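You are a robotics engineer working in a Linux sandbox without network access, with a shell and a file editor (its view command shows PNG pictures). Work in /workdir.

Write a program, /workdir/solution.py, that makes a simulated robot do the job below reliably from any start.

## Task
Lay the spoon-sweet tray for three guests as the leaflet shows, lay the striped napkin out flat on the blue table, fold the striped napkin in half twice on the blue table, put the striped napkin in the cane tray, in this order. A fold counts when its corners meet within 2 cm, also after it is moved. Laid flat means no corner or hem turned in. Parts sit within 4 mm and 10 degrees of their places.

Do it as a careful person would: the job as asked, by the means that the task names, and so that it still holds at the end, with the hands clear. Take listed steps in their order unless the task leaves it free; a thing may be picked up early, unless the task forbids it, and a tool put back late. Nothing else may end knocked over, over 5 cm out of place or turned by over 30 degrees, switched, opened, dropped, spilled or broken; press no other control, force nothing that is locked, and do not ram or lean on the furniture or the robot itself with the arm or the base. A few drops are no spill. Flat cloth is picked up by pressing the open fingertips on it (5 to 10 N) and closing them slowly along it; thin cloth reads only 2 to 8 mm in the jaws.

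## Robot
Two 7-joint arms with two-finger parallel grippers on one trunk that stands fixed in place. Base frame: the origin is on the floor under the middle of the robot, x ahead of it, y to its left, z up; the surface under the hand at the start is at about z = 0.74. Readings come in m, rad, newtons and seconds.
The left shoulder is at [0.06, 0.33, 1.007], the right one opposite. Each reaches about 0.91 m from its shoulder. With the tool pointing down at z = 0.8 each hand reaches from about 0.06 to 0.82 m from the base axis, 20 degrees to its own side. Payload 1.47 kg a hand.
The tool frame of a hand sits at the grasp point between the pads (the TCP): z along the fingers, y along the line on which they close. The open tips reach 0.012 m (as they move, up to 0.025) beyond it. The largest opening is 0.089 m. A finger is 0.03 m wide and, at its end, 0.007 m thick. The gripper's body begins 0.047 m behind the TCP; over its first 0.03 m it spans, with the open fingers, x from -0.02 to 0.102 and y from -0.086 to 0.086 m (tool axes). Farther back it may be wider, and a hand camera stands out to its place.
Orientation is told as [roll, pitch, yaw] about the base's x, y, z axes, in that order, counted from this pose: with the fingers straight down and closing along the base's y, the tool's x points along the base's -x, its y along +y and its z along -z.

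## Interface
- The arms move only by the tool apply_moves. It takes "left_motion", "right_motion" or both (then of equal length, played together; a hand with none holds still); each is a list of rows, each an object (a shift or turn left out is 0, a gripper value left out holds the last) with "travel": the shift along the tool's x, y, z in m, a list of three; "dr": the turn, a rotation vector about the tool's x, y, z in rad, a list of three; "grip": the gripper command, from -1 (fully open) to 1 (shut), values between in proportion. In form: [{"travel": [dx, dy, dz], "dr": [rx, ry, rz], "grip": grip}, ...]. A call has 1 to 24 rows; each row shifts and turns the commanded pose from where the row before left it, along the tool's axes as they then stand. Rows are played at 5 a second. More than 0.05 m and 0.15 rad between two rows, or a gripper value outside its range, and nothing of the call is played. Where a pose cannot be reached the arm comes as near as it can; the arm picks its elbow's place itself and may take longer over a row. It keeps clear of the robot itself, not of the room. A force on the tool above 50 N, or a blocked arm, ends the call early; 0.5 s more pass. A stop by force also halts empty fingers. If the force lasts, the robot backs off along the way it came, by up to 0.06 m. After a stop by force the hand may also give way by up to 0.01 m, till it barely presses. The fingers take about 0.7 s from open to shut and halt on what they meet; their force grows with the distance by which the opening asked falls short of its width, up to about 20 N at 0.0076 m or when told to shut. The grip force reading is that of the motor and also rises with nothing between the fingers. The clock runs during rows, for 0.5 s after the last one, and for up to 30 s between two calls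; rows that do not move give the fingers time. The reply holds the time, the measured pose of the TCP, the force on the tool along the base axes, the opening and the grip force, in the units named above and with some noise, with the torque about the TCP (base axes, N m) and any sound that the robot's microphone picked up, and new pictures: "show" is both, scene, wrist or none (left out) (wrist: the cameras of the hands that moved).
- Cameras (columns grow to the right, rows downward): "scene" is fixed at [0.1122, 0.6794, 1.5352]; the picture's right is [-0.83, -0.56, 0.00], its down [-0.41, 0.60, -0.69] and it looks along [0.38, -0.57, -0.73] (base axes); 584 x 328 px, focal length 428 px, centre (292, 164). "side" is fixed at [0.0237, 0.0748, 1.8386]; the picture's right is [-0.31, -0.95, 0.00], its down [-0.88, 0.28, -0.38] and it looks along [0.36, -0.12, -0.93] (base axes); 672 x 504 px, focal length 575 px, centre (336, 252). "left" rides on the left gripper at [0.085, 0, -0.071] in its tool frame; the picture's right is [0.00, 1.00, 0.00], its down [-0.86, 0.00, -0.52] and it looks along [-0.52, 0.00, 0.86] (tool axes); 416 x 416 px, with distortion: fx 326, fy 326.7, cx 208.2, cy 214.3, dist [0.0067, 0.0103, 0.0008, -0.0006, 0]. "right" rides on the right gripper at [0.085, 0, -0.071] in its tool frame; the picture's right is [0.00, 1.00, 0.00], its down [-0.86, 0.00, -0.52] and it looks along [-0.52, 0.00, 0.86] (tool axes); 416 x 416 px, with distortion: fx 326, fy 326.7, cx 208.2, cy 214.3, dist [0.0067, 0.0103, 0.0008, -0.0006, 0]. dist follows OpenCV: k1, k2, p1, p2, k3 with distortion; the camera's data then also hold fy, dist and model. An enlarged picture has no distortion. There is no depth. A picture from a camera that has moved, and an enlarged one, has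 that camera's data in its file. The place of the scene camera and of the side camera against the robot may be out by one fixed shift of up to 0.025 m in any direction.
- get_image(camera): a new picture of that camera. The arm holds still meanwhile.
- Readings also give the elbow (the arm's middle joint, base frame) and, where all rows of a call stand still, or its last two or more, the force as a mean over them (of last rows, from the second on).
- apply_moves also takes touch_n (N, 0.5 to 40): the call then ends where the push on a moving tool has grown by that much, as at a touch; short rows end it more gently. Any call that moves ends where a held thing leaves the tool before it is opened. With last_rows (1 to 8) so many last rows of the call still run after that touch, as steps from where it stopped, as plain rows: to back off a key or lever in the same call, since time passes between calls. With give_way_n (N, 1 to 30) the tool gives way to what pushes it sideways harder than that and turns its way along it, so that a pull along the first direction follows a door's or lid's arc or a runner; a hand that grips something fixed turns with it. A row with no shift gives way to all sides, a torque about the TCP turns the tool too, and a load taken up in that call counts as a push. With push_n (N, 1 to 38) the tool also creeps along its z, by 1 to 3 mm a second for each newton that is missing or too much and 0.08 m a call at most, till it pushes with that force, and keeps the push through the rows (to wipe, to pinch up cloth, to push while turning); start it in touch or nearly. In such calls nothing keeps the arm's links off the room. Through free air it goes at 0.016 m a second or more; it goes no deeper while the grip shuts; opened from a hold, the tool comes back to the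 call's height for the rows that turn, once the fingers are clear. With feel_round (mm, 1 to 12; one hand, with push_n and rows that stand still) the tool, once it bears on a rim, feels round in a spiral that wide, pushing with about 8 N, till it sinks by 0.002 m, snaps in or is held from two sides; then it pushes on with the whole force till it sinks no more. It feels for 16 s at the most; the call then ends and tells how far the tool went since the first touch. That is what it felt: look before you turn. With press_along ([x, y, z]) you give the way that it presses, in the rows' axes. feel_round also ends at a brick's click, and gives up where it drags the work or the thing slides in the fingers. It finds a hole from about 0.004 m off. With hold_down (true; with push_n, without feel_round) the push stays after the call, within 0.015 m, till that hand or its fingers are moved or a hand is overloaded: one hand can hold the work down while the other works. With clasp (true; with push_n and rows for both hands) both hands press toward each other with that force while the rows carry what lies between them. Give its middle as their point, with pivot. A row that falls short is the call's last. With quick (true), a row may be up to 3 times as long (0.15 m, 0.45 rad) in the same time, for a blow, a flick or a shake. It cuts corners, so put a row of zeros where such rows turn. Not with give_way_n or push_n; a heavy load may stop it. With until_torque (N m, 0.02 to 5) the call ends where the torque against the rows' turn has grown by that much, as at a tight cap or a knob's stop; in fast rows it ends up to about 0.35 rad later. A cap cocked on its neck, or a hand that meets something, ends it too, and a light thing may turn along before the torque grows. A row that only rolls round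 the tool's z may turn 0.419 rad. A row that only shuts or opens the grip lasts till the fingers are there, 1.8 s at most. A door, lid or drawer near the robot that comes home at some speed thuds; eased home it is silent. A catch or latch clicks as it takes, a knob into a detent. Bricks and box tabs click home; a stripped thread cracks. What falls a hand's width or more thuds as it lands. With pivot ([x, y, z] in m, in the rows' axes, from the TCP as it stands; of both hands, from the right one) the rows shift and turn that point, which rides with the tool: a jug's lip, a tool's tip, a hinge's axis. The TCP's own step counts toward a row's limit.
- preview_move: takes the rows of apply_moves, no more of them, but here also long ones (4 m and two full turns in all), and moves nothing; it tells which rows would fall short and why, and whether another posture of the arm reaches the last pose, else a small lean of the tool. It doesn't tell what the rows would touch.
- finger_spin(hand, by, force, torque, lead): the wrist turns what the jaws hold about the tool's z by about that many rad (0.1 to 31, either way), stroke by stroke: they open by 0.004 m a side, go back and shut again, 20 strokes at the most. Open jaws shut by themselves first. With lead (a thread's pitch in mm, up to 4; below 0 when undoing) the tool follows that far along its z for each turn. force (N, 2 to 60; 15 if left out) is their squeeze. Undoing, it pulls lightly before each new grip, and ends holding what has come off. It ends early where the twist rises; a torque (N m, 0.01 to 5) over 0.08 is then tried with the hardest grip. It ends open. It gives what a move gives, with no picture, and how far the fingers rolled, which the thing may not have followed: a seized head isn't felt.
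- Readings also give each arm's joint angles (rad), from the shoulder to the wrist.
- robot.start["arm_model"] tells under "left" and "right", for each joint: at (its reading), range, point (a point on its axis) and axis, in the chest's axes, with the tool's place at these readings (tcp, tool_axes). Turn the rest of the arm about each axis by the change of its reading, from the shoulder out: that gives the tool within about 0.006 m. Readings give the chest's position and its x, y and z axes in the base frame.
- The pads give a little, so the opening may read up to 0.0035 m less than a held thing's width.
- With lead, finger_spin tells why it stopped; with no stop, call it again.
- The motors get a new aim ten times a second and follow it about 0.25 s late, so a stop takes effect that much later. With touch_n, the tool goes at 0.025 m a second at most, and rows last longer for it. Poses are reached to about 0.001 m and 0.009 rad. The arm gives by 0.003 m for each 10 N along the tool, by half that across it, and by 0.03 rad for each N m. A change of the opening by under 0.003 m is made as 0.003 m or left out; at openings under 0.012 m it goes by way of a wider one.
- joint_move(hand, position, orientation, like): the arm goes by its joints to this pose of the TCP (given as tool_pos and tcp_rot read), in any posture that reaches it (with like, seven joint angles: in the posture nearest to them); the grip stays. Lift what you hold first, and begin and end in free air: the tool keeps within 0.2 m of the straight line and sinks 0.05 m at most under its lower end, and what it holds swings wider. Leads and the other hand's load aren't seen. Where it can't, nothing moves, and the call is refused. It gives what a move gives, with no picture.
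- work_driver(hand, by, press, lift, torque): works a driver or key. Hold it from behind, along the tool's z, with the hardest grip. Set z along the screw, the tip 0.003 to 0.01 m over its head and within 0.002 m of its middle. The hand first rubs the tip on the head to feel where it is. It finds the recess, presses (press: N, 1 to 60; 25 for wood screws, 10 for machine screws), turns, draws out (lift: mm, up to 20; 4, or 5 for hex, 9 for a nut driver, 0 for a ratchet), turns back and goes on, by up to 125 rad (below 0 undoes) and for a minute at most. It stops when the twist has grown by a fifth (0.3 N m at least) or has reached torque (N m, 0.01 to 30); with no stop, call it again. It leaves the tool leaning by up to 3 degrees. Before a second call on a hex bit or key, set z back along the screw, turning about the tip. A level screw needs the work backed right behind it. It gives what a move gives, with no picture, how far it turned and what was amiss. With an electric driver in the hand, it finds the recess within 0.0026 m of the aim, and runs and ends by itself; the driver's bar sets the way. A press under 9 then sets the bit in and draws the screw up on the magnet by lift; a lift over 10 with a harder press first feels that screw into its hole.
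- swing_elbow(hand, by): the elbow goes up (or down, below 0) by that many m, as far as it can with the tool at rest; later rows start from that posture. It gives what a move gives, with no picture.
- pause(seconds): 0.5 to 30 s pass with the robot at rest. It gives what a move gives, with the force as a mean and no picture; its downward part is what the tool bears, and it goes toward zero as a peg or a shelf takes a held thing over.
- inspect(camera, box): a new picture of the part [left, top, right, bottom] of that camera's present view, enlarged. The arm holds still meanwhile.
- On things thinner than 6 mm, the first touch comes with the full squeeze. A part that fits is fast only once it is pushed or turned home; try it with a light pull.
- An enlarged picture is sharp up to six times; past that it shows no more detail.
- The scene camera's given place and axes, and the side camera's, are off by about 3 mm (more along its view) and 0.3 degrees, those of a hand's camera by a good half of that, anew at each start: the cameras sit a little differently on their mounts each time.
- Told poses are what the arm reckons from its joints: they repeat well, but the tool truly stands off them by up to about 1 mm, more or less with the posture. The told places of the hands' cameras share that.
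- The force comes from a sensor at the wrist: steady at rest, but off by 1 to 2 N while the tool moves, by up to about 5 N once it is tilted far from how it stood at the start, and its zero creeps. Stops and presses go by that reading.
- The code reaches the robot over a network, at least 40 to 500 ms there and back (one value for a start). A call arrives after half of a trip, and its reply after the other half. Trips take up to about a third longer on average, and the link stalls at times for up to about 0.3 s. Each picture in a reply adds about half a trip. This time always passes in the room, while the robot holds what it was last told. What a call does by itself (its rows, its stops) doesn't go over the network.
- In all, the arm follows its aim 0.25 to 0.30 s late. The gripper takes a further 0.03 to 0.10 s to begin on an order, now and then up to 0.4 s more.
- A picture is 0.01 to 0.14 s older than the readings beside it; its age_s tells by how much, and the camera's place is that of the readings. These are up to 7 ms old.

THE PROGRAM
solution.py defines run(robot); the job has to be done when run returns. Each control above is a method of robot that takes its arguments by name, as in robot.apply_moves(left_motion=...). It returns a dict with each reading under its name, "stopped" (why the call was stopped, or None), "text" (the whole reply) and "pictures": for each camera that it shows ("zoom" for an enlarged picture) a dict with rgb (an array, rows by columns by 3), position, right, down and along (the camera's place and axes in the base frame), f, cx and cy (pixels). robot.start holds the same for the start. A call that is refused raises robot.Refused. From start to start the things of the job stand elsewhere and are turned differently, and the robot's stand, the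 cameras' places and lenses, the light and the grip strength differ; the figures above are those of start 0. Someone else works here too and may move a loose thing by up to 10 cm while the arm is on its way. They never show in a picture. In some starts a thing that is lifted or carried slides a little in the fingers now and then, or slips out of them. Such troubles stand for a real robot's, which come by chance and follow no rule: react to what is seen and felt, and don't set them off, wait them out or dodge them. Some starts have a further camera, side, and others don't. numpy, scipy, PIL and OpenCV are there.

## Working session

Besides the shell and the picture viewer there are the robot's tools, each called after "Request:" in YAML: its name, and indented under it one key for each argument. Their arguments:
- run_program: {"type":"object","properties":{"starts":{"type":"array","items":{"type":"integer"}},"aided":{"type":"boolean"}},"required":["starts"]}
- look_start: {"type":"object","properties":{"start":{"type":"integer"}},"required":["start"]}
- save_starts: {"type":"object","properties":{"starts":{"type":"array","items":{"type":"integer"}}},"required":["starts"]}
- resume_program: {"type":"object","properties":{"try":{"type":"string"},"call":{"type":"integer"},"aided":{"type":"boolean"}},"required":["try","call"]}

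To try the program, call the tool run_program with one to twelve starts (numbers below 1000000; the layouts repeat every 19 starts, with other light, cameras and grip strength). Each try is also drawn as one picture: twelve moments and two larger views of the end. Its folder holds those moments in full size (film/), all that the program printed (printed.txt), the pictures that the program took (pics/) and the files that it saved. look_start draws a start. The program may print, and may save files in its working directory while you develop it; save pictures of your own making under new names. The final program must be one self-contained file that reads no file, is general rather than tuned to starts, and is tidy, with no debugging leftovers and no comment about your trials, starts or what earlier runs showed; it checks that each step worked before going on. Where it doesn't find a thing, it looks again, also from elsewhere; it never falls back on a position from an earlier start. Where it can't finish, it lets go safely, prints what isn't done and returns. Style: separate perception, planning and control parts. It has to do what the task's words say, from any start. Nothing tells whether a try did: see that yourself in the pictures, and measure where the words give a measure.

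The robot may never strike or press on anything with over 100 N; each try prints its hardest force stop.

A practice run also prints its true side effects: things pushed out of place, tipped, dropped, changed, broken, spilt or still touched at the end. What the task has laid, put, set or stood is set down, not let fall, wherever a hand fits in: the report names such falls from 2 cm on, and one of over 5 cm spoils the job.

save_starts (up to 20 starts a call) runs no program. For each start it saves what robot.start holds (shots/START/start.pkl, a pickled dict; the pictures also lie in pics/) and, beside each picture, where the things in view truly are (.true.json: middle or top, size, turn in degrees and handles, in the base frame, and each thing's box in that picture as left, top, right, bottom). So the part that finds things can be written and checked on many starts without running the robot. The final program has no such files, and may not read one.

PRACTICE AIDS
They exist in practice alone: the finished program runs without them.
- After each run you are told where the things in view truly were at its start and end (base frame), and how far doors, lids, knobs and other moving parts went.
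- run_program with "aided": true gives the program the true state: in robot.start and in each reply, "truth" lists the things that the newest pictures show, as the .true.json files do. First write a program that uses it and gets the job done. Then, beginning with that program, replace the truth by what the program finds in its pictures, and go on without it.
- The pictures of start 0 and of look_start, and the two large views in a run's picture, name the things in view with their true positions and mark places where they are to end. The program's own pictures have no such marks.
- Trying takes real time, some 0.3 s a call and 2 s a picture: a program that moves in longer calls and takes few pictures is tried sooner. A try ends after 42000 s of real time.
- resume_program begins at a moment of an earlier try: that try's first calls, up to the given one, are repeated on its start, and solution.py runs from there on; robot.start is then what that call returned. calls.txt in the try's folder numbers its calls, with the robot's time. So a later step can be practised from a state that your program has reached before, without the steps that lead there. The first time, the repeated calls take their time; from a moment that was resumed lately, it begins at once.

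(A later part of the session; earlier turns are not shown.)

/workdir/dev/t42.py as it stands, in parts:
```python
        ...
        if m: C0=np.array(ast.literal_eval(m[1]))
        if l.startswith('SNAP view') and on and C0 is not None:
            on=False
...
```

```bash
cd /workdir; python3 dev/t42.py '031*' '032*' '034*' '035*' '036*' | cut -c1-190
```

```text
031 160 prot -24   1 sh -16  -7 mid  -9   2 in -9 {'right': 0.0025,    E 65 | side   68   19   20   56 | len  118   97  162  122 | z  2  1  1  3 #431 Lopen
031 163 prot  -0  -6 sh   7   4 mid   5  -1 in  0 {'right': 0.002,     E 49 | side   51   43   21   63 | len  120  127  152  128 | z  4  1  1  1 #475 Ropen
031 164 prot   0  -4 sh   3   1 mid   2   0 in  2 {'right': 0.0021,    E 58 | side   58    1   19   46 | len  117  109  141  124 | z  1  0  3  5 #401 Ropen
031 167 prot -11  -0 sh  -3 -11 mid   1   8 in -2 {'right': 0.0032,    E 33 | side   68   61   53   72 | len   90  117  120  120 | z  1  1  4  1 #526 Ropen
032 172 prot  -7   1 sh   4   1 mid   2  -1 in  0 0.05/20 l3.2 r3.6    E 32 | side   72   63   45   46 | len  116  133  132  129 | z  1  5  2  6 #439 Lopen
032 173 prot  -2   0 sh   4   4 mid   3  -1 in  3 0.05/20 l3.1 r2.8    E 43 | side   82   77   49   50 | len   99  123  126  126 | z  1  1  1  3 #607 Ropen
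032 174 prot  -2  -2 sh  -3  -8 mid  -2   3 in  3 0.05/20 l2.9 r3.1    E 31 | side   47   54   62   67 | len  103  130  130  115 | z  1  1  1  1 #599 Ropen
032 174 prot  -1  -4 sh  -4  -2 mid  -4  -1 in  2 0.05/20 l2.9 r3.1    E 36 | side   67   64   34   34 | len  103  104  118  115 | z  1  5  1  3 #722 Ropen
032 176 prot  -0  -6 sh   2   2 mid   3   1 in  1 0.05/20 l3.2 r9.0    E 45 | side   60   42   26   64 | len  121   97  134  114 | z  1  2 16  2 #513 Ropen
032 179 prot  -2  -3 sh  -3  -4 mid  -2   2 in  2 0.05/28 l77.5 r75.9  E196 | side   85   85   54   65 | len  -49  -57  137  123 | z  2  1  1  1 #530 Lopen
032 179 prot  -1   1 sh  -3   3 mid  -1  -1 in  5 0.05/20 l3.2 r1.9    E 15 | side   77   74   72   75 | len  112  118  127  126 | z  2  8  1  4 #741 Lopen
032 183 prot  13  -3 sh   4  -5 mid   0   1 in  5 0.05/20 l2.3 r10.1   E 79 | side  104   77   51  105 | len   35   73   87   30 | z  1  1  1  9 #367 Ropen
032 183 prot  -1   1 sh   2  -3 mid   0   0 in  4 0.044/20 l2.0 r2.0   E 22 | side   65   58   52   59 | len  128  139  147  126 | z  1  2  1  6 #567 Lopen
034 195 prot   3  -1 sh  -1  -2 mid   2   3 in -3 0.04/12 l2.0 r3.2    E 13 | side   55   50   62   58 | len  114  125  125  123 | z  2  2  1  4 #408 Ropen
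034 195 prot  15  17 sh  -1  -9 mid  -2   4 in -1 0.036/12 l4.0 r2.4   E 85 | side   16   62   65  -11 | len  126  117  122  160 | z  2  1  1  1 #544 Ropen
034 196 prot  -5  -3 sh  -2  -8 mid  -1   3 in -3 0.04/12 l2.3 r2.3    E 13 | side  144  137  143  140 | len  104  114  114  111 | z  1  6  9 10 #453 Lopen
034 198 prot  -2 -11 sh  -5  -9 mid  -5   2 in -6 0.036/18 l1.9 r1.6   E141 | side   67  -71   40   68 | len  113   96  124  118 | z  1  1 10  1 #432 Lopen
034 198 prot   9 -11 sh  17  -1 mid  -1  -9 in -4 0.044/12 l3.2 r2.4   E 28 | side   54   68   62   68 | len   99  119  119  121 | z  0  3  7  7 #638 Lopen
034 199 prot  -2  14 sh  -5 -24 mid  -2  12 in -3 0.04/18 l1.5 r8.4    E 39 | side   65   56   65   46 | len  115  125  126  103 | z  1  6  7 32 #1069 Ropen
034 199 prot  11   6 sh  -0  -3 mid   1   3 in -3 0.04/12 l1.5 r3.2    E 26 | side   56   63   61   61 | len  121  109  124  110 | z  1  3 24 20 #1206 Ropen
034 200 prot  -0   0 sh -15  -6 mid  -7   4 in -1 0.036/18 l3.3 r2.2   E 31 | side   74   76   72   67 | len  116  100  123  129 | z  2  4  3  1 #686 Ropen
034 202 prot  -3  -0 sh   4  -1 mid   0  -2 in -0 0.04/12 l3.1 r3.1    E 12 | side   16   12   14   14 | len  141  152  151  144 | z  1  4  5  8 #421 Ropen
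034 202 prot -22   0 sh -15 -12 mid  -9   4 in -11 0.044/12 l2.7 r1.7   E 20 | side   72   65   74   80 | len  106  115  122  103 | z  1  2  2  4 #606 Lopen
034 204 prot  -0  -3 sh  -1  -9 mid  -2   3 in -4 0.04/18 l2.0 r2.0    E147 | side   60  -75   35   65 | len  113  165  154  121 | z  1  1  6  4 #415 Ropen
034 206 prot   4  -6 sh -14  -9 mid  -6   5 in -4 0.04/18 l1.9 r1.9    E128 | side   44  -46  -73   54 | len  143   71  153  142 | z  1 16  2  1 #456 Ropen
036 221 prot   0  -1 sh  -1  -3 mid   0   3 in -1 0.04/12 l4.8 r5.1    E 38 | side   64   45   40   64 | len  119  140  149  122 | z  5  1  3  6 #273 Lopen
036 221 prot   1 -11 sh  -3  -7 mid  -1   4 in -3 0.04/12 l2.6 r1.9    E 81 | side   62   17   28   61 | len   67   60  114  127 | z  4  1  1 10 #484 Ropen
036 223 prot  -1  -1 sh  -4  -8 mid  -2   5 in  0 0.04/12 l4.0 r4.0    E 23 | side   65   54   65   68 | len  121  131  133  120 | z  2  1  4 15 #294 Lopen
036 224 prot  -5  -2 sh   5   5 mid   5  -1 in  0 0.04/12 l4.4 r6.0    E 36 | side   63   35   37   64 | len  118  111  133  122 | z  3  0 23 11 #304 Lopen
036 224 prot   3  -1 sh   8  -0 mid   2  -2 in  3 0.04/12 l5.6 r6.0    E 18 | side   68   55   65   58 | len  115  125  126  118 | z  1  8  7  5 #682 Lopen
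036 225 prot  11  19 sh   8   4 mid   4  -2 in  2 0.04/12 l4.4 r3.2    E 57 | side   26   62   62   15 | len  127  126  124  156 | z  1  1  2  7 #211 Ropen
036 225 prot  -6  -2 sh -18  -6 mid  -8   4 in -5 0.04/12 l4.0 r4.8    E 39 | side   61   27   50   62 | len  118  107  127  123 | z  1  3  2  5 #473 Ropen
036 226 prot  -1   3 sh  -8 -11 mid  -3   7 in  0 0.04/12 l1.6 r2.0    E106 | side   63  -14  -19   49 | len  116   68  174  124 | z  8  1  8 12 #668 Ropen
036 229 prot  -1  -2 sh   1  -1 mid  -3  -3 in -2 0.04/12 l5.5 r6.0    E 16 | side   67   63   63   67 | len  119  124  128  123 | z  1  6 12 17 #485 Lopen
036 231 prot  -3  -6 sh  -5   1 mid  -1   1 in -2 0.04/12 l6.1 r1.9    E 57 | side   70   26   29   66 | len  117   92  149  123 | z  1  1  1  1 #346 Ropen
036 231 prot   3  -0 sh   4   0 mid   1  -1 in  2 0.04/12 l1.6 r1.9    E 49 | side   43   61   24   66 | len  110  126  146  121 | z 17  6  2 10 #570 Ropen
```

```bash
cd /workdir; python3 dev/t28.py '034*' 2 | head -90
```

```text
195 ('0.04', '12') l2.0 r3.2
    0 s128  -65 -139    |  -66 -137    |  -59  138    |  -62  137    |
    P       -60 -123   0|  -60 -119  -1|  -58  123  -1|  -62  124   0| 
    H       -61  -11 126|  -57  -19 122|  -57    6 124|  -58    6 127| E25
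  std       -61 -125   7|  -57 -123   4|  -57 -111   7|  -51 -124   6| E15
    H       -63  -11 126|  -58  -16 122|  -57    3 123|  -58    1 127| E19
 long       -62 -125   7|  -58 -123   4|  -56 -114   6|  -50 -125   6| E13
    R E13 #408
195 ('0.036', '12') l4.0 r2.4
    0 s125  -70 -139    |  -53 -130    |  -44  136    |  -59  135    |
    P       -67 -122   0|  -53 -123   0|  -44  128  -2|  -58  122  -8| 
    H       -63   -7 126|  -10   -6 133|  -24   48 133|  -54   12 125| E67
  std       -65 -121   8|   -3 -153   1|  -19 -129   8|  -57 -118   8| E70
    H       -66  -17 123|   -3   -2 132|  -20   51 128|  -57    4 124| E83
 long       -65 -123   8|   11 -160   8|  -16 -127   7|  -63 -118   8| E85
    R E85 #544
196 ('0.04', '12') l2.3 r2.3
    0 s128   64 -136    |   61 -144    |   71  134    |   65  132    |
    P        68 -116  -5|   66 -124  -3|   71  121  -2|   65  122   0| 
    H        67  -17 117|   65  -12 125|   71   24 118|   61   18 124| E41
 long        73 -111  -2|   76 -116  -2|   80 -105   7|   70 -113   1| E15
    H        68  -13 117|   67   -7 125|   70   19 118|   62   10 125| E32
 edge        73 -112  -2|   75 -117  -2|   77 -107   7|   69 -115   2| E14
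    R E13 #453
198 ('0.036', '18') l1.9 r1.6
    0 s128   70 -137    |   59 -147    |   63  130    |   61  125    |
    P        69 -117  -4|   62 -128   0|   60  121  -3|   57  119   0| 
    H        63    6 121|   38   -9 140|   60    6 119|  -67   64 135| E143
 long        64 -120   7|   35 -131 -12|   62 -113   7|  -71 -104   8| E136
    H        65   -5 121|   39   13 130|   61   -0 122|  -71   65 135| E153
  std        67 -118   7|   38 -122  -2|   66 -113   7|  -71  -96   7| E140
    R E141 #432
198 ('0.044', '12') l3.2 r2.4
    0 s128   68 -140    |   57 -141    |   58  116    |   67  133    |
    P        72 -118  -2|   63 -119  -2|   63   98 -16|   73  114  -5| 
    H        71  -16 115|   63   -7 116|   52   40  92|   64   32 113| E63
 edge        68 -118   2|   62 -119   2|   69 -110   7|   66 -118   4| E12
    H        69  -18 121|   60  -11 121|   61   25 114|   69   -4 122| E44
 long        69 -122   2|   63 -119   3|   54  -99   9|   69 -120   6| E28
    R E28 #638
199 ('0.04', '18') l1.5 r8.4
    0 s125  -54 -118    |  -69 -141    |  -61  140    |  -59  135    |
    P       -49  -99 -28|  -64 -124   0|  -63  125  -7|  -61  125   0| 
    H       -48  -31 110|  -59  -17 128|  -61   26 121|  -54   11 128| E59
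 long       -46 -102 -23|  -65 -125   2|  -65 -113   8|  -54 -125   3| E39
    H       -48  -26 110|  -60  -12 127|  -62   25 120|  -57   15 127| E53
  std       -44 -103 -24|  -64 -126   1|  -63 -115   8|  -55 -124   3| E40
    R E39 #1069
199 ('0.04', '12') l1.5 r3.2
    0 s125  -67 -137    |  -60 -134    |  -47  135    |  -57  135    |
    P       -64 -122  -4|  -59 -120  -2|  -49  122  -2|  -58  121  -0| 
    H       -62   -9 124|  -55   -7 120|  -52   17 123|  -56   15 120| E28
 long       -59 -123 -17|  -59 -110 -13|  -53 -120   7|  -62 -110   6| E27
    H       -62   -2 124|  -54   -0 120|  -55   23 122|  -56   23 119| E26
  std       -59 -124 -16|  -59 -110 -12|  -55 -122   8|  -62 -109   6| E26
    R E26 #1206
200 ('0.036', '18') l3.3 r2.2
    0 s127  -70 -141    |  -70 -135    |  -61  140    |  -61  125    |
    P       -68 -122   0|  -68 -119   0|  -64  126  -3|  -64  111  -1| 
    H       -69  -12 122|  -63    2 127|  -62   15 127|  -60   14 118| E28
  std       -70 -123   5|  -69 -123   6|  -71 -118   6|  -71 -106   6| E17
    H       -67  -14 124|  -57    2 133|  -63   13 128|  -62   13 117| E28
 long       -69 -122   4|  -65 -129   7|  -71 -117   6|  -73 -101   4| E29
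    R E31 #686
202 ('0.04', '12') l3.1 r3.1
    0 s128  -65 -137    |  -65 -138    |  -68  132    |  -65  136    |
    P       -67 -118  -1|  -68 -118   0|  -70  117  -5|  -67  123   0| 
    H       -73   -2 116|  -67   -1 126|  -74   19 119|  -68   15 127| E23
 long       -73 -118   2|  -72 -123   5|  -77 -109   8|  -70 -125   6| E18
    H       -75   -2 116|  -67    1 128|  -75   21 119|  -70   18 128| E24
 edge       -73 -116   2|  -72 -122   5|  -76 -113   8|  -70 -123   6| E12
    R E12 #421
202 ('0.044', '12') l2.7 r1.7
    0 s124   62 -144    |   62 -132    |   68  133    |   46  118    |
    P        66 -121   0|   66 -109  -1|   63  115 -21|   46  108   0| 
    H        75   -1 123|   82  -11 101|   71   38 114|   55    1 122| E52
  std        75 -122   7|   80 -104   4|   75 -105   7|   64 -118   6| E22
    H        74    0 124|   82   -6 100|   75   25 118|   57    3 122| E37
 long        75 -122   7|   81 -103   4|   73 -107   8|   64 -116   7| E21
    R E20 #606
204 ('0.04', '18') l2.0 r2.0
    0 s122  -57 -135    |  -53 -144    |  -63  131    |  -62  130    |
    P       -60 -116  -5|  -59 -125  -0|  -56  116  -4|  -56  119  -0| 
    H       -63  -23 117|  -41  -26 132|  -58    4 121|   38   58 132| E130
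 long       -66 -119   3|  -40 -150   3|  -58 -116   7|   47 -130   7| E114
    H       -62  -25 118|  -39  -18 132|  -58    1 122|   89  -14 132| E152
  std       -65 -120   3|  -34 -154   3|  -60 -112   7|   75 -164   7| E147
    R E147 #415
206 ('0.04', '18') l1.9 r1.9
    0 s119  -61 -138    |  -56 -146    |  -58  137    |  -62  122    |
```

```bash
cd /workdir; for d in runs/045_*; do awk -v d=${d: -3} '/^SNAP view/{prev=$0; if(on){print d, "   ->", $0; on=0}} /^FOLD/{ if ($0 ~ /s0\.2/) {print d, prev; on=1} }' $d/log.txt; done | sed 's/SNAP view//' | cut -c1-150
```

```text
232  858 share 1.04 box [278 280] d 9 T 0.98 [262, 271, 273, 274, 386, 377] z [3 5 1 2]
232    ->  875 share 0.52 box [142 282] d 5 T 0.5 [12, 271, 9, 277, 275, 272] z [ 1 10  3  1]
233  357 share 0.99 box [271 277] d 5 T 0.94 [259, 268, 271, 262, 381, 368] z [2 4 1 2]
233    ->  376 share 0.52 box [141 280] d 7 T 0.49 [22, 262, 9, 270, 279, 253] z [1 0 1 3]
233  547 share 1.03 box [278 279] d 2 T 0.98 [271, 264, 271, 273, 381, 381] z [6 6 2 5]
233    ->  563 share 0.53 box [142 281] d 6 T 0.51 [273, 2, 270, 9, 273, 270] z [1 1 3 9]
233  778 share 1.03 box [275 283] d 3 T 0.97 [272, 268, 272, 269, 386, 378] z [6 6 5 6]
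233    ->  793 share 0.53 box [140 285] d 4 T 0.51 [272, 9, 277, 10, 280, 270] z [10 10  4  1]
234  625 share 1.02 box [276 279] d 4 T 0.97 [265, 269, 272, 271, 383, 379] z [1 1 1 1]
234    ->  642 share 0.53 box [141 283] d 6 T 0.51 [269, 7, 273, 3, 275, 267] z [4 1 1 5]
234  818 share 1.04 box [276 281] d 4 T 0.98 [272, 268, 270, 276, 386, 382] z [2 1 1 4]
234    ->  835 share 0.54 box [141 284] d 4 T 0.5 [26, 258, 16, 273, 273, 259] z [ 2  8 11 21]
237  598 share 1.00 box [272 280] d 4 T 0.95 [264, 263, 265, 257, 383, 359] z [ 4 11  6 14]
237    ->  613 share 0.52 box [140 279] d 8 T 0.49 [259, 24, 264, 35, 268, 254] z [14 17  1  5]
239  414 share 1.03 box [276 281] d 6 T 0.98 [266, 259, 270, 276, 379, 378] z [ 2  7 15  1]
239    ->  430 share 0.53 box [143 281] d 6 T 0.5 [11, 261, 18, 276, 268, 270] z [ 2 11 16  1]
239  605 share 1.03 box [277 280] d 4 T 0.98 [271, 270, 271, 270, 389, 376] z [3 6 2 1]
239    ->  621 share 0.54 box [141 285] d 7 T 0.51 [12, 269, 12, 272, 280, 261] z [1 7 5 7]
240  1490 share 1.03 box [278 280] d 5 T 0.99 [269, 270, 273, 273, 387, 380] z [2 1 8 1]
240    ->  1506 share 0.53 box [142 280] d 5 T 0.51 [271, 8, 275, 4, 278, 268] z [3 3 1 1]
241  654 share 1.04 box [280 281] d 3 T 0.99 [268, 275, 276, 275, 389, 385] z [1 1 2 1]
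241    ->  669 share 0.53 box [142 281] d 5 T 0.5 [273, 5, 276, 4, 277, 272] z [1 1 3 4]
243  352 share 1.02 box [273 283] d 5 T 0.97 [262, 274, 263, 271, 384, 373] z [9 5 1 6]
243    ->  368 share 0.54 box [142 286] d 6 T 0.51 [13, 274, 11, 273, 283, 263] z [1 8 2 1]
243  711 share 1.01 box [275 278] d 4 T 0.95 [262, 268, 270, 269, 379, 377] z [12  6  3  7]
243    ->  726 share 0.52 box [140 281] d 6 T 0.5 [17, 270, 7, 269, 273, 267] z [16  1  9 15]
246  717 share 1.06 box [291 292] d 8 T 0.92 [260, 242, 271, 261, 372, 359] z [ 1  9 11  1]
246    ->  723 share 1.06 box [291 295] d 8 T 0.92 [260, 242, 271, 261, 372, 359] z [ 1  9 11  1]
246  723 share 1.06 box [291 295] d 8 T 0.92 [260, 242, 271, 261, 372, 359] z [ 1  9 11  1]
246    ->  741 share 0.53 box [213 262] d 23 T 0.46 [221, 214, 230, 22, 230, 238] z [ 1 10 13 10]
246  822 share 1.09 box [287 288] d 7 T 0.95 [260, 255, 265, 257, 367, 366] z [ 4 15 13 13]
246    ->  828 share 1.09 box [287 288] d 8 T 0.95 [260, 255, 265, 257, 367, 366] z [ 4 15 13 13]
246  828 share 1.09 box [287 288] d 8 T 0.95 [260, 255, 265, 257, 367, 366] z [ 4 15 13 13]
246    ->  846 share 0.59 box [170 300] d 17 T 0.51 [268, 35, 269, 9, 260, 278] z [ 5 17  1  4]
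246  895 share 1.12 box [288 293] d 6 T 0.97 [273, 264, 267, 260, 378, 375] z [7 1 1 2]
246    ->  901 share 1.12 box [288 293] d 6 T 0.97 [273, 264, 267, 260, 378, 375] z [7 1 1 2]
246  901 share 1.12 box [288 293] d 6 T 0.97 [273, 264, 267, 260, 378, 375] z [7 1 1 2]
246    ->  916 share 0.57 box [147 294] d 7 T 0.51 [262, 17, 270, 4, 273, 259] z [5 8 1 5]
247  388 share 1.03 box [279 282] d 4 T 0.98 [271, 275, 271, 268, 391, 377] z [4 3 1 1]
247    ->  404 share 0.53 box [140 285] d 2 T 0.5 [7, 276, 10, 272, 282, 266] z [4 1 1 4]
250  622 share 1.04 box [278 283] d 8 T 0.98 [255, 266, 279, 267, 385, 369] z [1 1 1 1]
250    ->  638 share 0.53 box [143 281] d 6 T 0.51 [15, 267, 9, 265, 274, 258] z [1 8 1 3]
250  728 share 1.02 box [275 280] d 5 T 0.97 [264, 273, 264, 271, 379, 379] z [ 3 10  2  1]
250    ->  743 share 0.53 box [143 277] d 5 T 0.5 [266, 10, 272, 5, 271, 267] z [ 5 11  3  1]
```

```bash
cd /workdir; python3 dev/cl.py '045*' | cut -c1-1500
```

```text
232 | #281 31 tug 2.4 | #292 33 L8.7/3.6 | #311 39 A6.9/0.9 | #331 45 3.6/2.4 | #351 91d41 2.4/2.4 | #372 96d33 2.1/2.1 | #391 98d32 0.0/2.4 xmissit | #412 99d30 0.0/2.7 xmissit | #432 98d30 2.4/2.4 | #453 92d32 3.3/2.7 | #475 93d30 4.5/2.1 | #497 89d40 2.4/2.4 | #518 98d27 6.0/2.1 | #540 97d29 2.4/2.1 | #561 96d29 7.5/2.1 | #578 93d28 2.7/2.1 | #596 92d29 2.4/2.4 | #617 90d30 2.7/2.4 | #637 88d29 3.6/2.4 | #658 87d30 2.1/2.1 | #678 99d23 WIPE | #686 101d18 WIPE | #694 101d15 WIPE | #702 100d16 2.4/2.1 | #724 103d10 2.1/2.1 | #744 104d11 WIPE | #752 103d16 2.1/2.1 | #770 102d11 WIPE | #778 103d13 2.4/2.1 | #799 104d11 WIPE | #807 103d14 2.4/2.4 | #828 103d9 WIPE | #836 103d9 2.4/2.4 | #858 104d9 FOLD() 37/7:2.1/2.1 | #875 52e12[142,282]d5 FOLD(12) 6/10:2.7/3.3 | #899 28E31[145,149]d11 STOW 6.0 DONE F8.4 | #935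 37 L3.9/2.1 | #955 43 2.1/2.1 | #973 40 L2.4/3.6 !time

233 | #316 34 tug 2.3 | #327 43 2.3/8.5 | #349 98d7 WIPE | #357 99d5 FOLD() 37/7:2.3/2.3 | #376 52e22[141,280]d7 FOLD(12) 6/10:3.2/2.8 | #402 30E70[149,178]d16 HI L3.2 | #418 30 A3.7/7.1 | #439 44 4.4/11.3 | #460 93d18 2.1/3.7 | #480 94d7 1.6/2.1 | #497 91d8 TURN-87 | #506 78 2.3/2.3 | #527 92d6 2.3/2.3 | #547 103d2 FOLD() 37/7:2.1/2.1 | #563 53e9[142,281]d6 FOLD(5) 6/10:9.2/2.1 | #586 29E41[145,167]d24 HI L3.2 | #601 37 8.5/3.2 | #623 37e26[128,297]d37 L2.8/2.1 | #643 41 A7.1/4.4 | #663 42 HI 2.3 | #679 32 I3.7/3.2 | #699 41 2.3/4.4 | #720 45 L2.8/2.3 | #741 76 2.3/2.3 | #761 101d5 2.1/2.1 | #778 103d3 FOLD() 37/7:2.1/2.1 | #793 53e10[140,285]d4 FOLD(5) 6/10:6.0/2.8 | #818 29E35[150,159]d22 HI L0.0 xmissit | #828 29E41[152,161]d23 HI A2.3 !time

234 | #366 33 tug 2.5 | #377 36 L2.5/2.2 | #396 47 3.6/2.9 | #416 46 L2.5/2.5 | #433 44 A2.5/1.4 | #452 48 HI 2.2 | #464 33 I6.8/1.1 | #482 35 F5.8/1.4 | #502 32 L4.3/2.9 | #523 40 2.5/4.3 | #543 48 7.9/2.2 t:lost | #563 53 L2.2/0.0 xmissit | #579 58 A4.3/2.2 | #600 93d9 2.2/2.2 | #617 101d10 WIPE | #625 102d4 FOLD() 37/7:2.2/2.2 | #642 53e7[141,283]d6 FOLD(12) 6/10:2.5/9.7 | #665 28E61[143,164]d29 HI L4.3 | #680 26 A4.0/0.0 xmissit | #698 25 HI 2.5 | #711 47 2.2/9.4 | #728 82 2.2/2.2 | #745 99d8 2.5/2.2 | #765 103d8 WIPE | #773 75 L2.2/2.2 | #790 103d7 WIPE | #798 100d7 2.5/2.2 | #818 104d4 FOLD() 37/7:2.2/2.2 | #835 54e26[141,284]d4 FOLD(5) 6/10:2.9/2.5 | #859 29E44[152,154]d10 STOW 4.3 F2.9 xcanetray | #894 31 L2.9/2.2 !time

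237 | #363 33 tug 2.9 | #377 35 tug L0.7 | #388 27 A2.0/2.0 | #410 49 3.6/3.6 | #430 48 L4.0/3.6 | #452 50 HI A2.3 | #464 42 HI 2.9 | #476 30 I2.9/0.0 xmissit | #495 33 HI F2.9 | #507 38 L2.3/8.8 | #524 45 0.0/2.9 xmissit | #540 48 tug L2.0 | #551 62 4.0/5.9 | #571 62 L2.0/8.8 t:short t:short t:short | #590 100d11 WIPE | #598 100d4 FOLD() 37/7:2.0/2.0 | #613 52e35[140,279]d8 FOLD(5) 6/10:3.2/2.0 | #635 25E67[140,147]d13 STOW 4.3 DONE F10.1 | #669 38 A2.0/2.9 | #691 76 4.0/2.0 | #711 85 TURN-88 xwasmove | #715 85 TURN-88 | #723 68 L2.3/2.3 | #745 87d17 TURN-98 | #754 80 2.9/2.3 | #776 91d35 3.2/2.0 | #797 92d19 TURN-93 xwasmove | #801 92d19 4.0/2.3 | #821 87d15 4.0/2.3 | #842 85 L2.9/2.3 | #864 80 A3.6/2.0 | #883 85 TURN-104 | #892 71 7.6/2.9 !time

239 | #339 37 tug 2.8 | #353 44 1.9/7.7 t:short t:short t:short t:short t:short | #375 82 TURN91 | #384 76 2.5/1.9 | #406 103d7 WIPE | #414 103d6 FOLD() 37/7:1.9/1.9 | #430 53e18[143,281]d6 FOLD(12) 6/10:4.3/2.8 | #453 27E26[143,144]d5 STOW 8.7 DONE F9.9 | #484 36 L3.1/1.9 | #504 49 5.3/9.9 | #528 83 TURN-93 | #537 71 1.9/1.9 | #556 101d12 WIPE | #568 99d12 WIPE | #576 99d11 1.9/1.9 | #593 103d9 WIPE | #605 103d4 FOLD() 37/7:1.9/1.9 | #621 54e12[141,285]d7 FOLD(5) 6/10:2.5/8.7 | #643 29E48[146,163]d25 HI L0.0 xmissit | #653 29E47[145,166]d28 HI A0.0 xmissit | #663 29E46[145,165]d28 HI 2.8 | #678 37 1.9/2.5 | #696 87d21 8.1/1.9 t:short | #714 99d14 WIPE | #722 99d13 2.5/1.9 t:short t:short t:short | #744 100d14 WIPE | #752 100d14 2.5/1.9 t:short t:short t:short | #774 101d13 WIPE | #782 101d12 2.5/1.9 t:short t:short t:short | #804 102d12 WIPE | #812 102d13 2.5/1.9 t:short t:short t:short t:short | #835 102d13 WIPE | #843 101d14 TURN89 | #852 86d12 1.9/1.9 | #870 103d13 WIPE | #878 102d13 WIPE | #886 103d14 1.9/1.9 | #906 103d16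 WIPE | #914 103d16 TURN-90 | #923 85 2.5/2.5 !time

240 !a dish is not in its pocket: it is not to | #1441 35 tug 2.2 | #1452 43 1.9/3.7 | #1472 87d5 1.9/1.9 | #1490 103d5 FOLD() 37/7:1.9/1.9 | #1506 53e8[142,280]d5 FOLD(12) 6/10:4.4/3.3 | #1530 27E19[143,145]d7 STOW 8.9 DONE F10.4 | #1561 31 L3.7/1.9 | #1580 30 A2.2/5.2 | #1601 29 HI 3.0 | #1613 41 3.0/1.9 | #1634 39 L5.6/2.2 | #1655 81 1.9/1.9 | #1674 96d24 2.2/1.9 | #1697 99d21 1.9/1.9 | #1714 101d23 WIPE !time

241 | #480 33 tug 2.3 | #491 35 tug L4.7 | #505 28 HI A2.0 | #517 29 HI 2.0 | #531 47 tug 3.9 | #547 44 tug L0.8 t:lost | #559 43 A1.6/2.0 | #578 57 10.5/2.0 t:short t:short t:short | #599 92d9 2.0/2.0 | #618 100d18 WIPE | #626 101d5 TURN-90 | #635 87d16 2.0/2.0 | #654 104d3 FOLD() 37/7:2.0/2.0 | #669 53e5[142,281]d5 FOLD(5) 6/10:9.7/2.0 | #692 30E87[165,166]d11 HI L11.7 | #706 36 11.3/2.0 | #724 79 TURN-63 | #733 74 9.0/2.0 | #752 98d14 TURN-91 | #761 80 2.0/9.0 | #778 40 tug L2.0 | #789 56 7.4/2.0 t:lost | #813 39 tug L3.9 | #827 43 A3.1/2.3 | #846 60 2.0/2.0 | #863 95d25 2.0/2.0 | #882 98d25 WIPE | #890 98d24 3.9/2.0 | #912 97d22 5.9/2.0 | #932 102d12 2.0/2.0 | #950 99d10 WIPE | #962 58 L10.5/2.0 | #980 84 5.9/2.0 | #1000 85 9.0/2.0 !time

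243 | #299 33 tug 1.9 | #310 36 L2.4/2.4 | #332 72 2.4/1.9 | #352 102d5 FOLD() 37/7:1.9/1.9 | #368 54e13[142,286]d6 FOLD(12) 6/10:2.9/8.4 | #390 30E70[157,169]d5 STOW 5.5 DONE F7.7 | #424 31 tug L2.9 | #438 30 HI A1.9 | #450 40 tug 2.9 | #465 31 L3.6/3.1 | #486 43 1.9/4.3 | #508 33 tug L4.1 | #522 33 HI A2.9 | #534 37 HI 1.9 | #546 51 tug 1.9 | #558 43 tug L6.5 | #573 43 A3.1/6.5 | #595 50 8.4/2.4 | #616 77 1.9/3.6 | #637 85 2.9/1.9 | #658 90d15 TURN-89 | #667 89d13 1.9/1.9 | #686 99d18 WIPE | #695 100d8 WIPE | #703 100d8 WIPE | #711 101d4 FOLD() 37/7:1.9/1.9 | #726 52e17[140,281]d6 FOLD(12) 6/10:2.4/3.1 | #749 26E38[141,146]d11 STOW 8.4 DONE F7.9 | #780 30 L4.3/4.8 | #802 27 A1.7/5.3 | #824 52 8.9/7.7 | #842 58 tug L1.9 !time

246 | #525 35 tug 2.5 | #536 37 tug L1.5 | #549 32 HI A9.2 | #561 46 tug 8.5 | #572 39e16[125,288]d33 tug L2.0 | #585 39e31[130,297]d33 HI A1.5 | #597 70 TURN127 | #608 64 2.0/2.0 | #625 78 2.0/1.5 | #645 101d2 xwasmove | #651 101d2 2.5/2.5 | #670 106d11 WIPE | #678 106d11 xwasmove | #684 106d11 WIPE | #691 106d10 xwasmove | #697 106d10 WIPE | #704 106d9 xwasmove | #710 106d9 WIPE | #717 106d8 FOLD() xwasmove | #723 106d8 FOLD() 37/7:2.0/6.7 t:lost | #741 53 L3.5/2.0 | #762 58 A3.5/1.5 | #784 64 2.0/2.0 | #806 108d13 WIPE | #814 108d9 WIPE | #822 109d7 FOLD() xwasmove | #828 109d8 FOLD() 37/7:5.5/0.8 | #846 59e35[170,300]d17 L2.5/5.3 | #866 64 A2.0/8.8 | #887 112d12 WIPE | #895 112d6 FOLD() xwasmove | #901 112d6 FOLD() 37/7:2.0/1.5 | #916 57e17[147,294]d7 HI 2.0 | #928 48 HI I2.0 | #942 45 F1.5/4.0 | #966 52 2.7/2.0 | #991 69 4.5/2.5 | #1013 77 2.0/2.5 | #1032 77 L8.8/2.7 | #1054 80 A2.0/2.0 | #1074 101d18 xwasmove | #1082 101d17 3.2/2.0 | #1103 105d14 xwasmove | #1109 105d14 2.5/1.5 !time

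247 | #310 35 tug 3.5 | #324 45 2.0/3.9 | #347 49 L2.3/3.1 | #368 72 2.0/2.3 | #388 103d4 FOLD() 37/7:2.0/2.0 | #404 53e10[140,285]d2 FOLD(5) 6/10:3.1/9.7 | #427 29E43[145,165]d23 HI L2.7 | #439 38 2.0/6.6 t:short t:short | #460 46 2.0/2.3 t:short t:short t:short | #482 52 L2.0/3.9 | #502 55 A2.0/3.9 | #521 60 HI 1.6 | #533 45 I2.0/3.1 | #553 75 3.1/2.3 | #573 75 TURN-72 | #582 72 L2.0/3.9 | #604 67 A2.3/2.0 | #624 99d20 WIPE | #635 99d21 2.0/2.0 | #652 103d18 WIPE | #661 103d18 TURN-88 | #670 82 2.3/2.3 | #692 103d17 WIPE | #701 103d17 TURN-87 | #710 81 2.0/2.0 | #728 103d17 WIPE | #738 103d17 TURN-88 | #747 81 2.3/2.3 | #769 104d18 WIPE | #779 103d18 TURN-89 | #789 82 2.0/2.0 | #807 103d17 WIPE | #817 103d18 TURN-88 | #826 81 4.3/2.0 | #848 98d19 TURN-89 | #857 80 2.0/2.0 | #875 103d18 WIPE | #883 103d17 2.0/2.3 | #903 103d17 WIPE | #911 103d17 2.0/2.3 | #931 103d17 WIPE | #939 103d18 2.3/2.3 | #959 103d16 WIPE | #967 103d17 2.0/2.0 | #984 104d16 WIPE | #992 103d17 2.3/2.0 !time

248 | #292 32 tug 3.2 | #306 36 L2.7/5.7 | #328 40 A2.4/8.4 | #348 75 1.9/1.9 | #366 101d10 WIPE | #374 90d13 2.4/1.9 | #394 86d11 8.4/1.9 | #411 100d16 WIPE | #419 102d11 WIPE | #427 102d10 1.9/1.9 | #444 103d10 WIPE | #452 103d11 2.4/1.9 | #472 104d11 WIPE | #480 104d11 1.9/1.9 | #499 102d13 WIPE | #507 103d12 1.9/1.9 | #525 103d12 WIPE | #533 101d15 WIPE | #541 101d13 1.9/2.4 | #561 102d13 WIPE | #569 101d13 WIPE | #577 101d13 1.9/2.4 | #599 101d13 WIPE | #607 101d13 0.0/1.9 xmissit | #626 94d13 WIPE | #634 101d12 1.9/1.9 | #652 104d12 WIPE | #660 104d12 1.9/1.9 | #678 101d13 WIPE | #686 103d13 WIPE | #694 103d12 1.9/1.9 | #712 104d12 WIPE | #720 101d12 1.9/1.9 | #739 83 L1.9/1.9 | #756 104d11 WIPE | #764 104d11 1.9/1.9 | #781 100d12 1.9/1.9 | #799 104d13 WIPE | #807 98d14 1.9/1.9 | #826 104d13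 WIPE | #834 104d12 1.9/2.4 | #855 103d12 WIPE | #863 100d13 1.9/1.9 | #883 102d12 WIPE | #891 103d11 1.9/1.9 | #909 104d12 WIPE | #917 104d12 1.9/1.9 | #936 104d12 WIPE | #944 103d12 1.9/2.4 | #965 97d14 1.9/1.9 | #984 102d12 WIPE | #992 100d12 1.9/1.9 | #1009 103d12 WIPE | #1017 104d12 1.9/1.9 | #1034 99d12 1.9/2.4 | #1054 105d12 WIPE | #1062 105d13 1.9/1.9 | #1079 102d13 1.9/2.4 | #1100 100d14 WIPE !time

250 | #489 33 tug 2.4 | #500 46 2.1/6.9 | #520 69 2.1/2.1 | #539 102d10 WIPE | #547 102d9 2.1/2.1 | #564 103d8 WIPE | #572 103d8 2.1/2.1 | #589 104d8 WIPE | #597 103d9 2.1/2.1 | #614 104d8 WIPE | #622 104d8 FOLD() 37/7:2.1/2.1 | #638 53e15[143,281]d6 FOLD(5) 6/10:2.7/3.3 | #659 28E22[144,145]d6 STOW 6.3 DONE F10.5 | #692 52 L2.1/2.1 | #710 92d11 2.1/2.1 | #728 102d5 FOLD() 37/7:2.1/2.1 | #743 53e10[143,277]d5 FOLD(5) 6/10:3.9/3.6 | #766 27E16[143,143]d4 STOW 6.3 DONE F9.9 | #799 42 L2.7/1.5 | #818 42 A8.7/2.1 | #835 43 HI 1.5 | #847 41 I0.9/1.2 | #864 45 F8.4/2.7 t:short | #885 37 L1.5/2.1 | #906 46 1.5/6.3 | #928 96d16 2.1/4.5 | #948 101d12 WIPE | #956 98d9 WIPE | #964 98d9 2.1/2.1 | #982 102d12 WIPE | #990 102d11 6.0/2.1 !time
```

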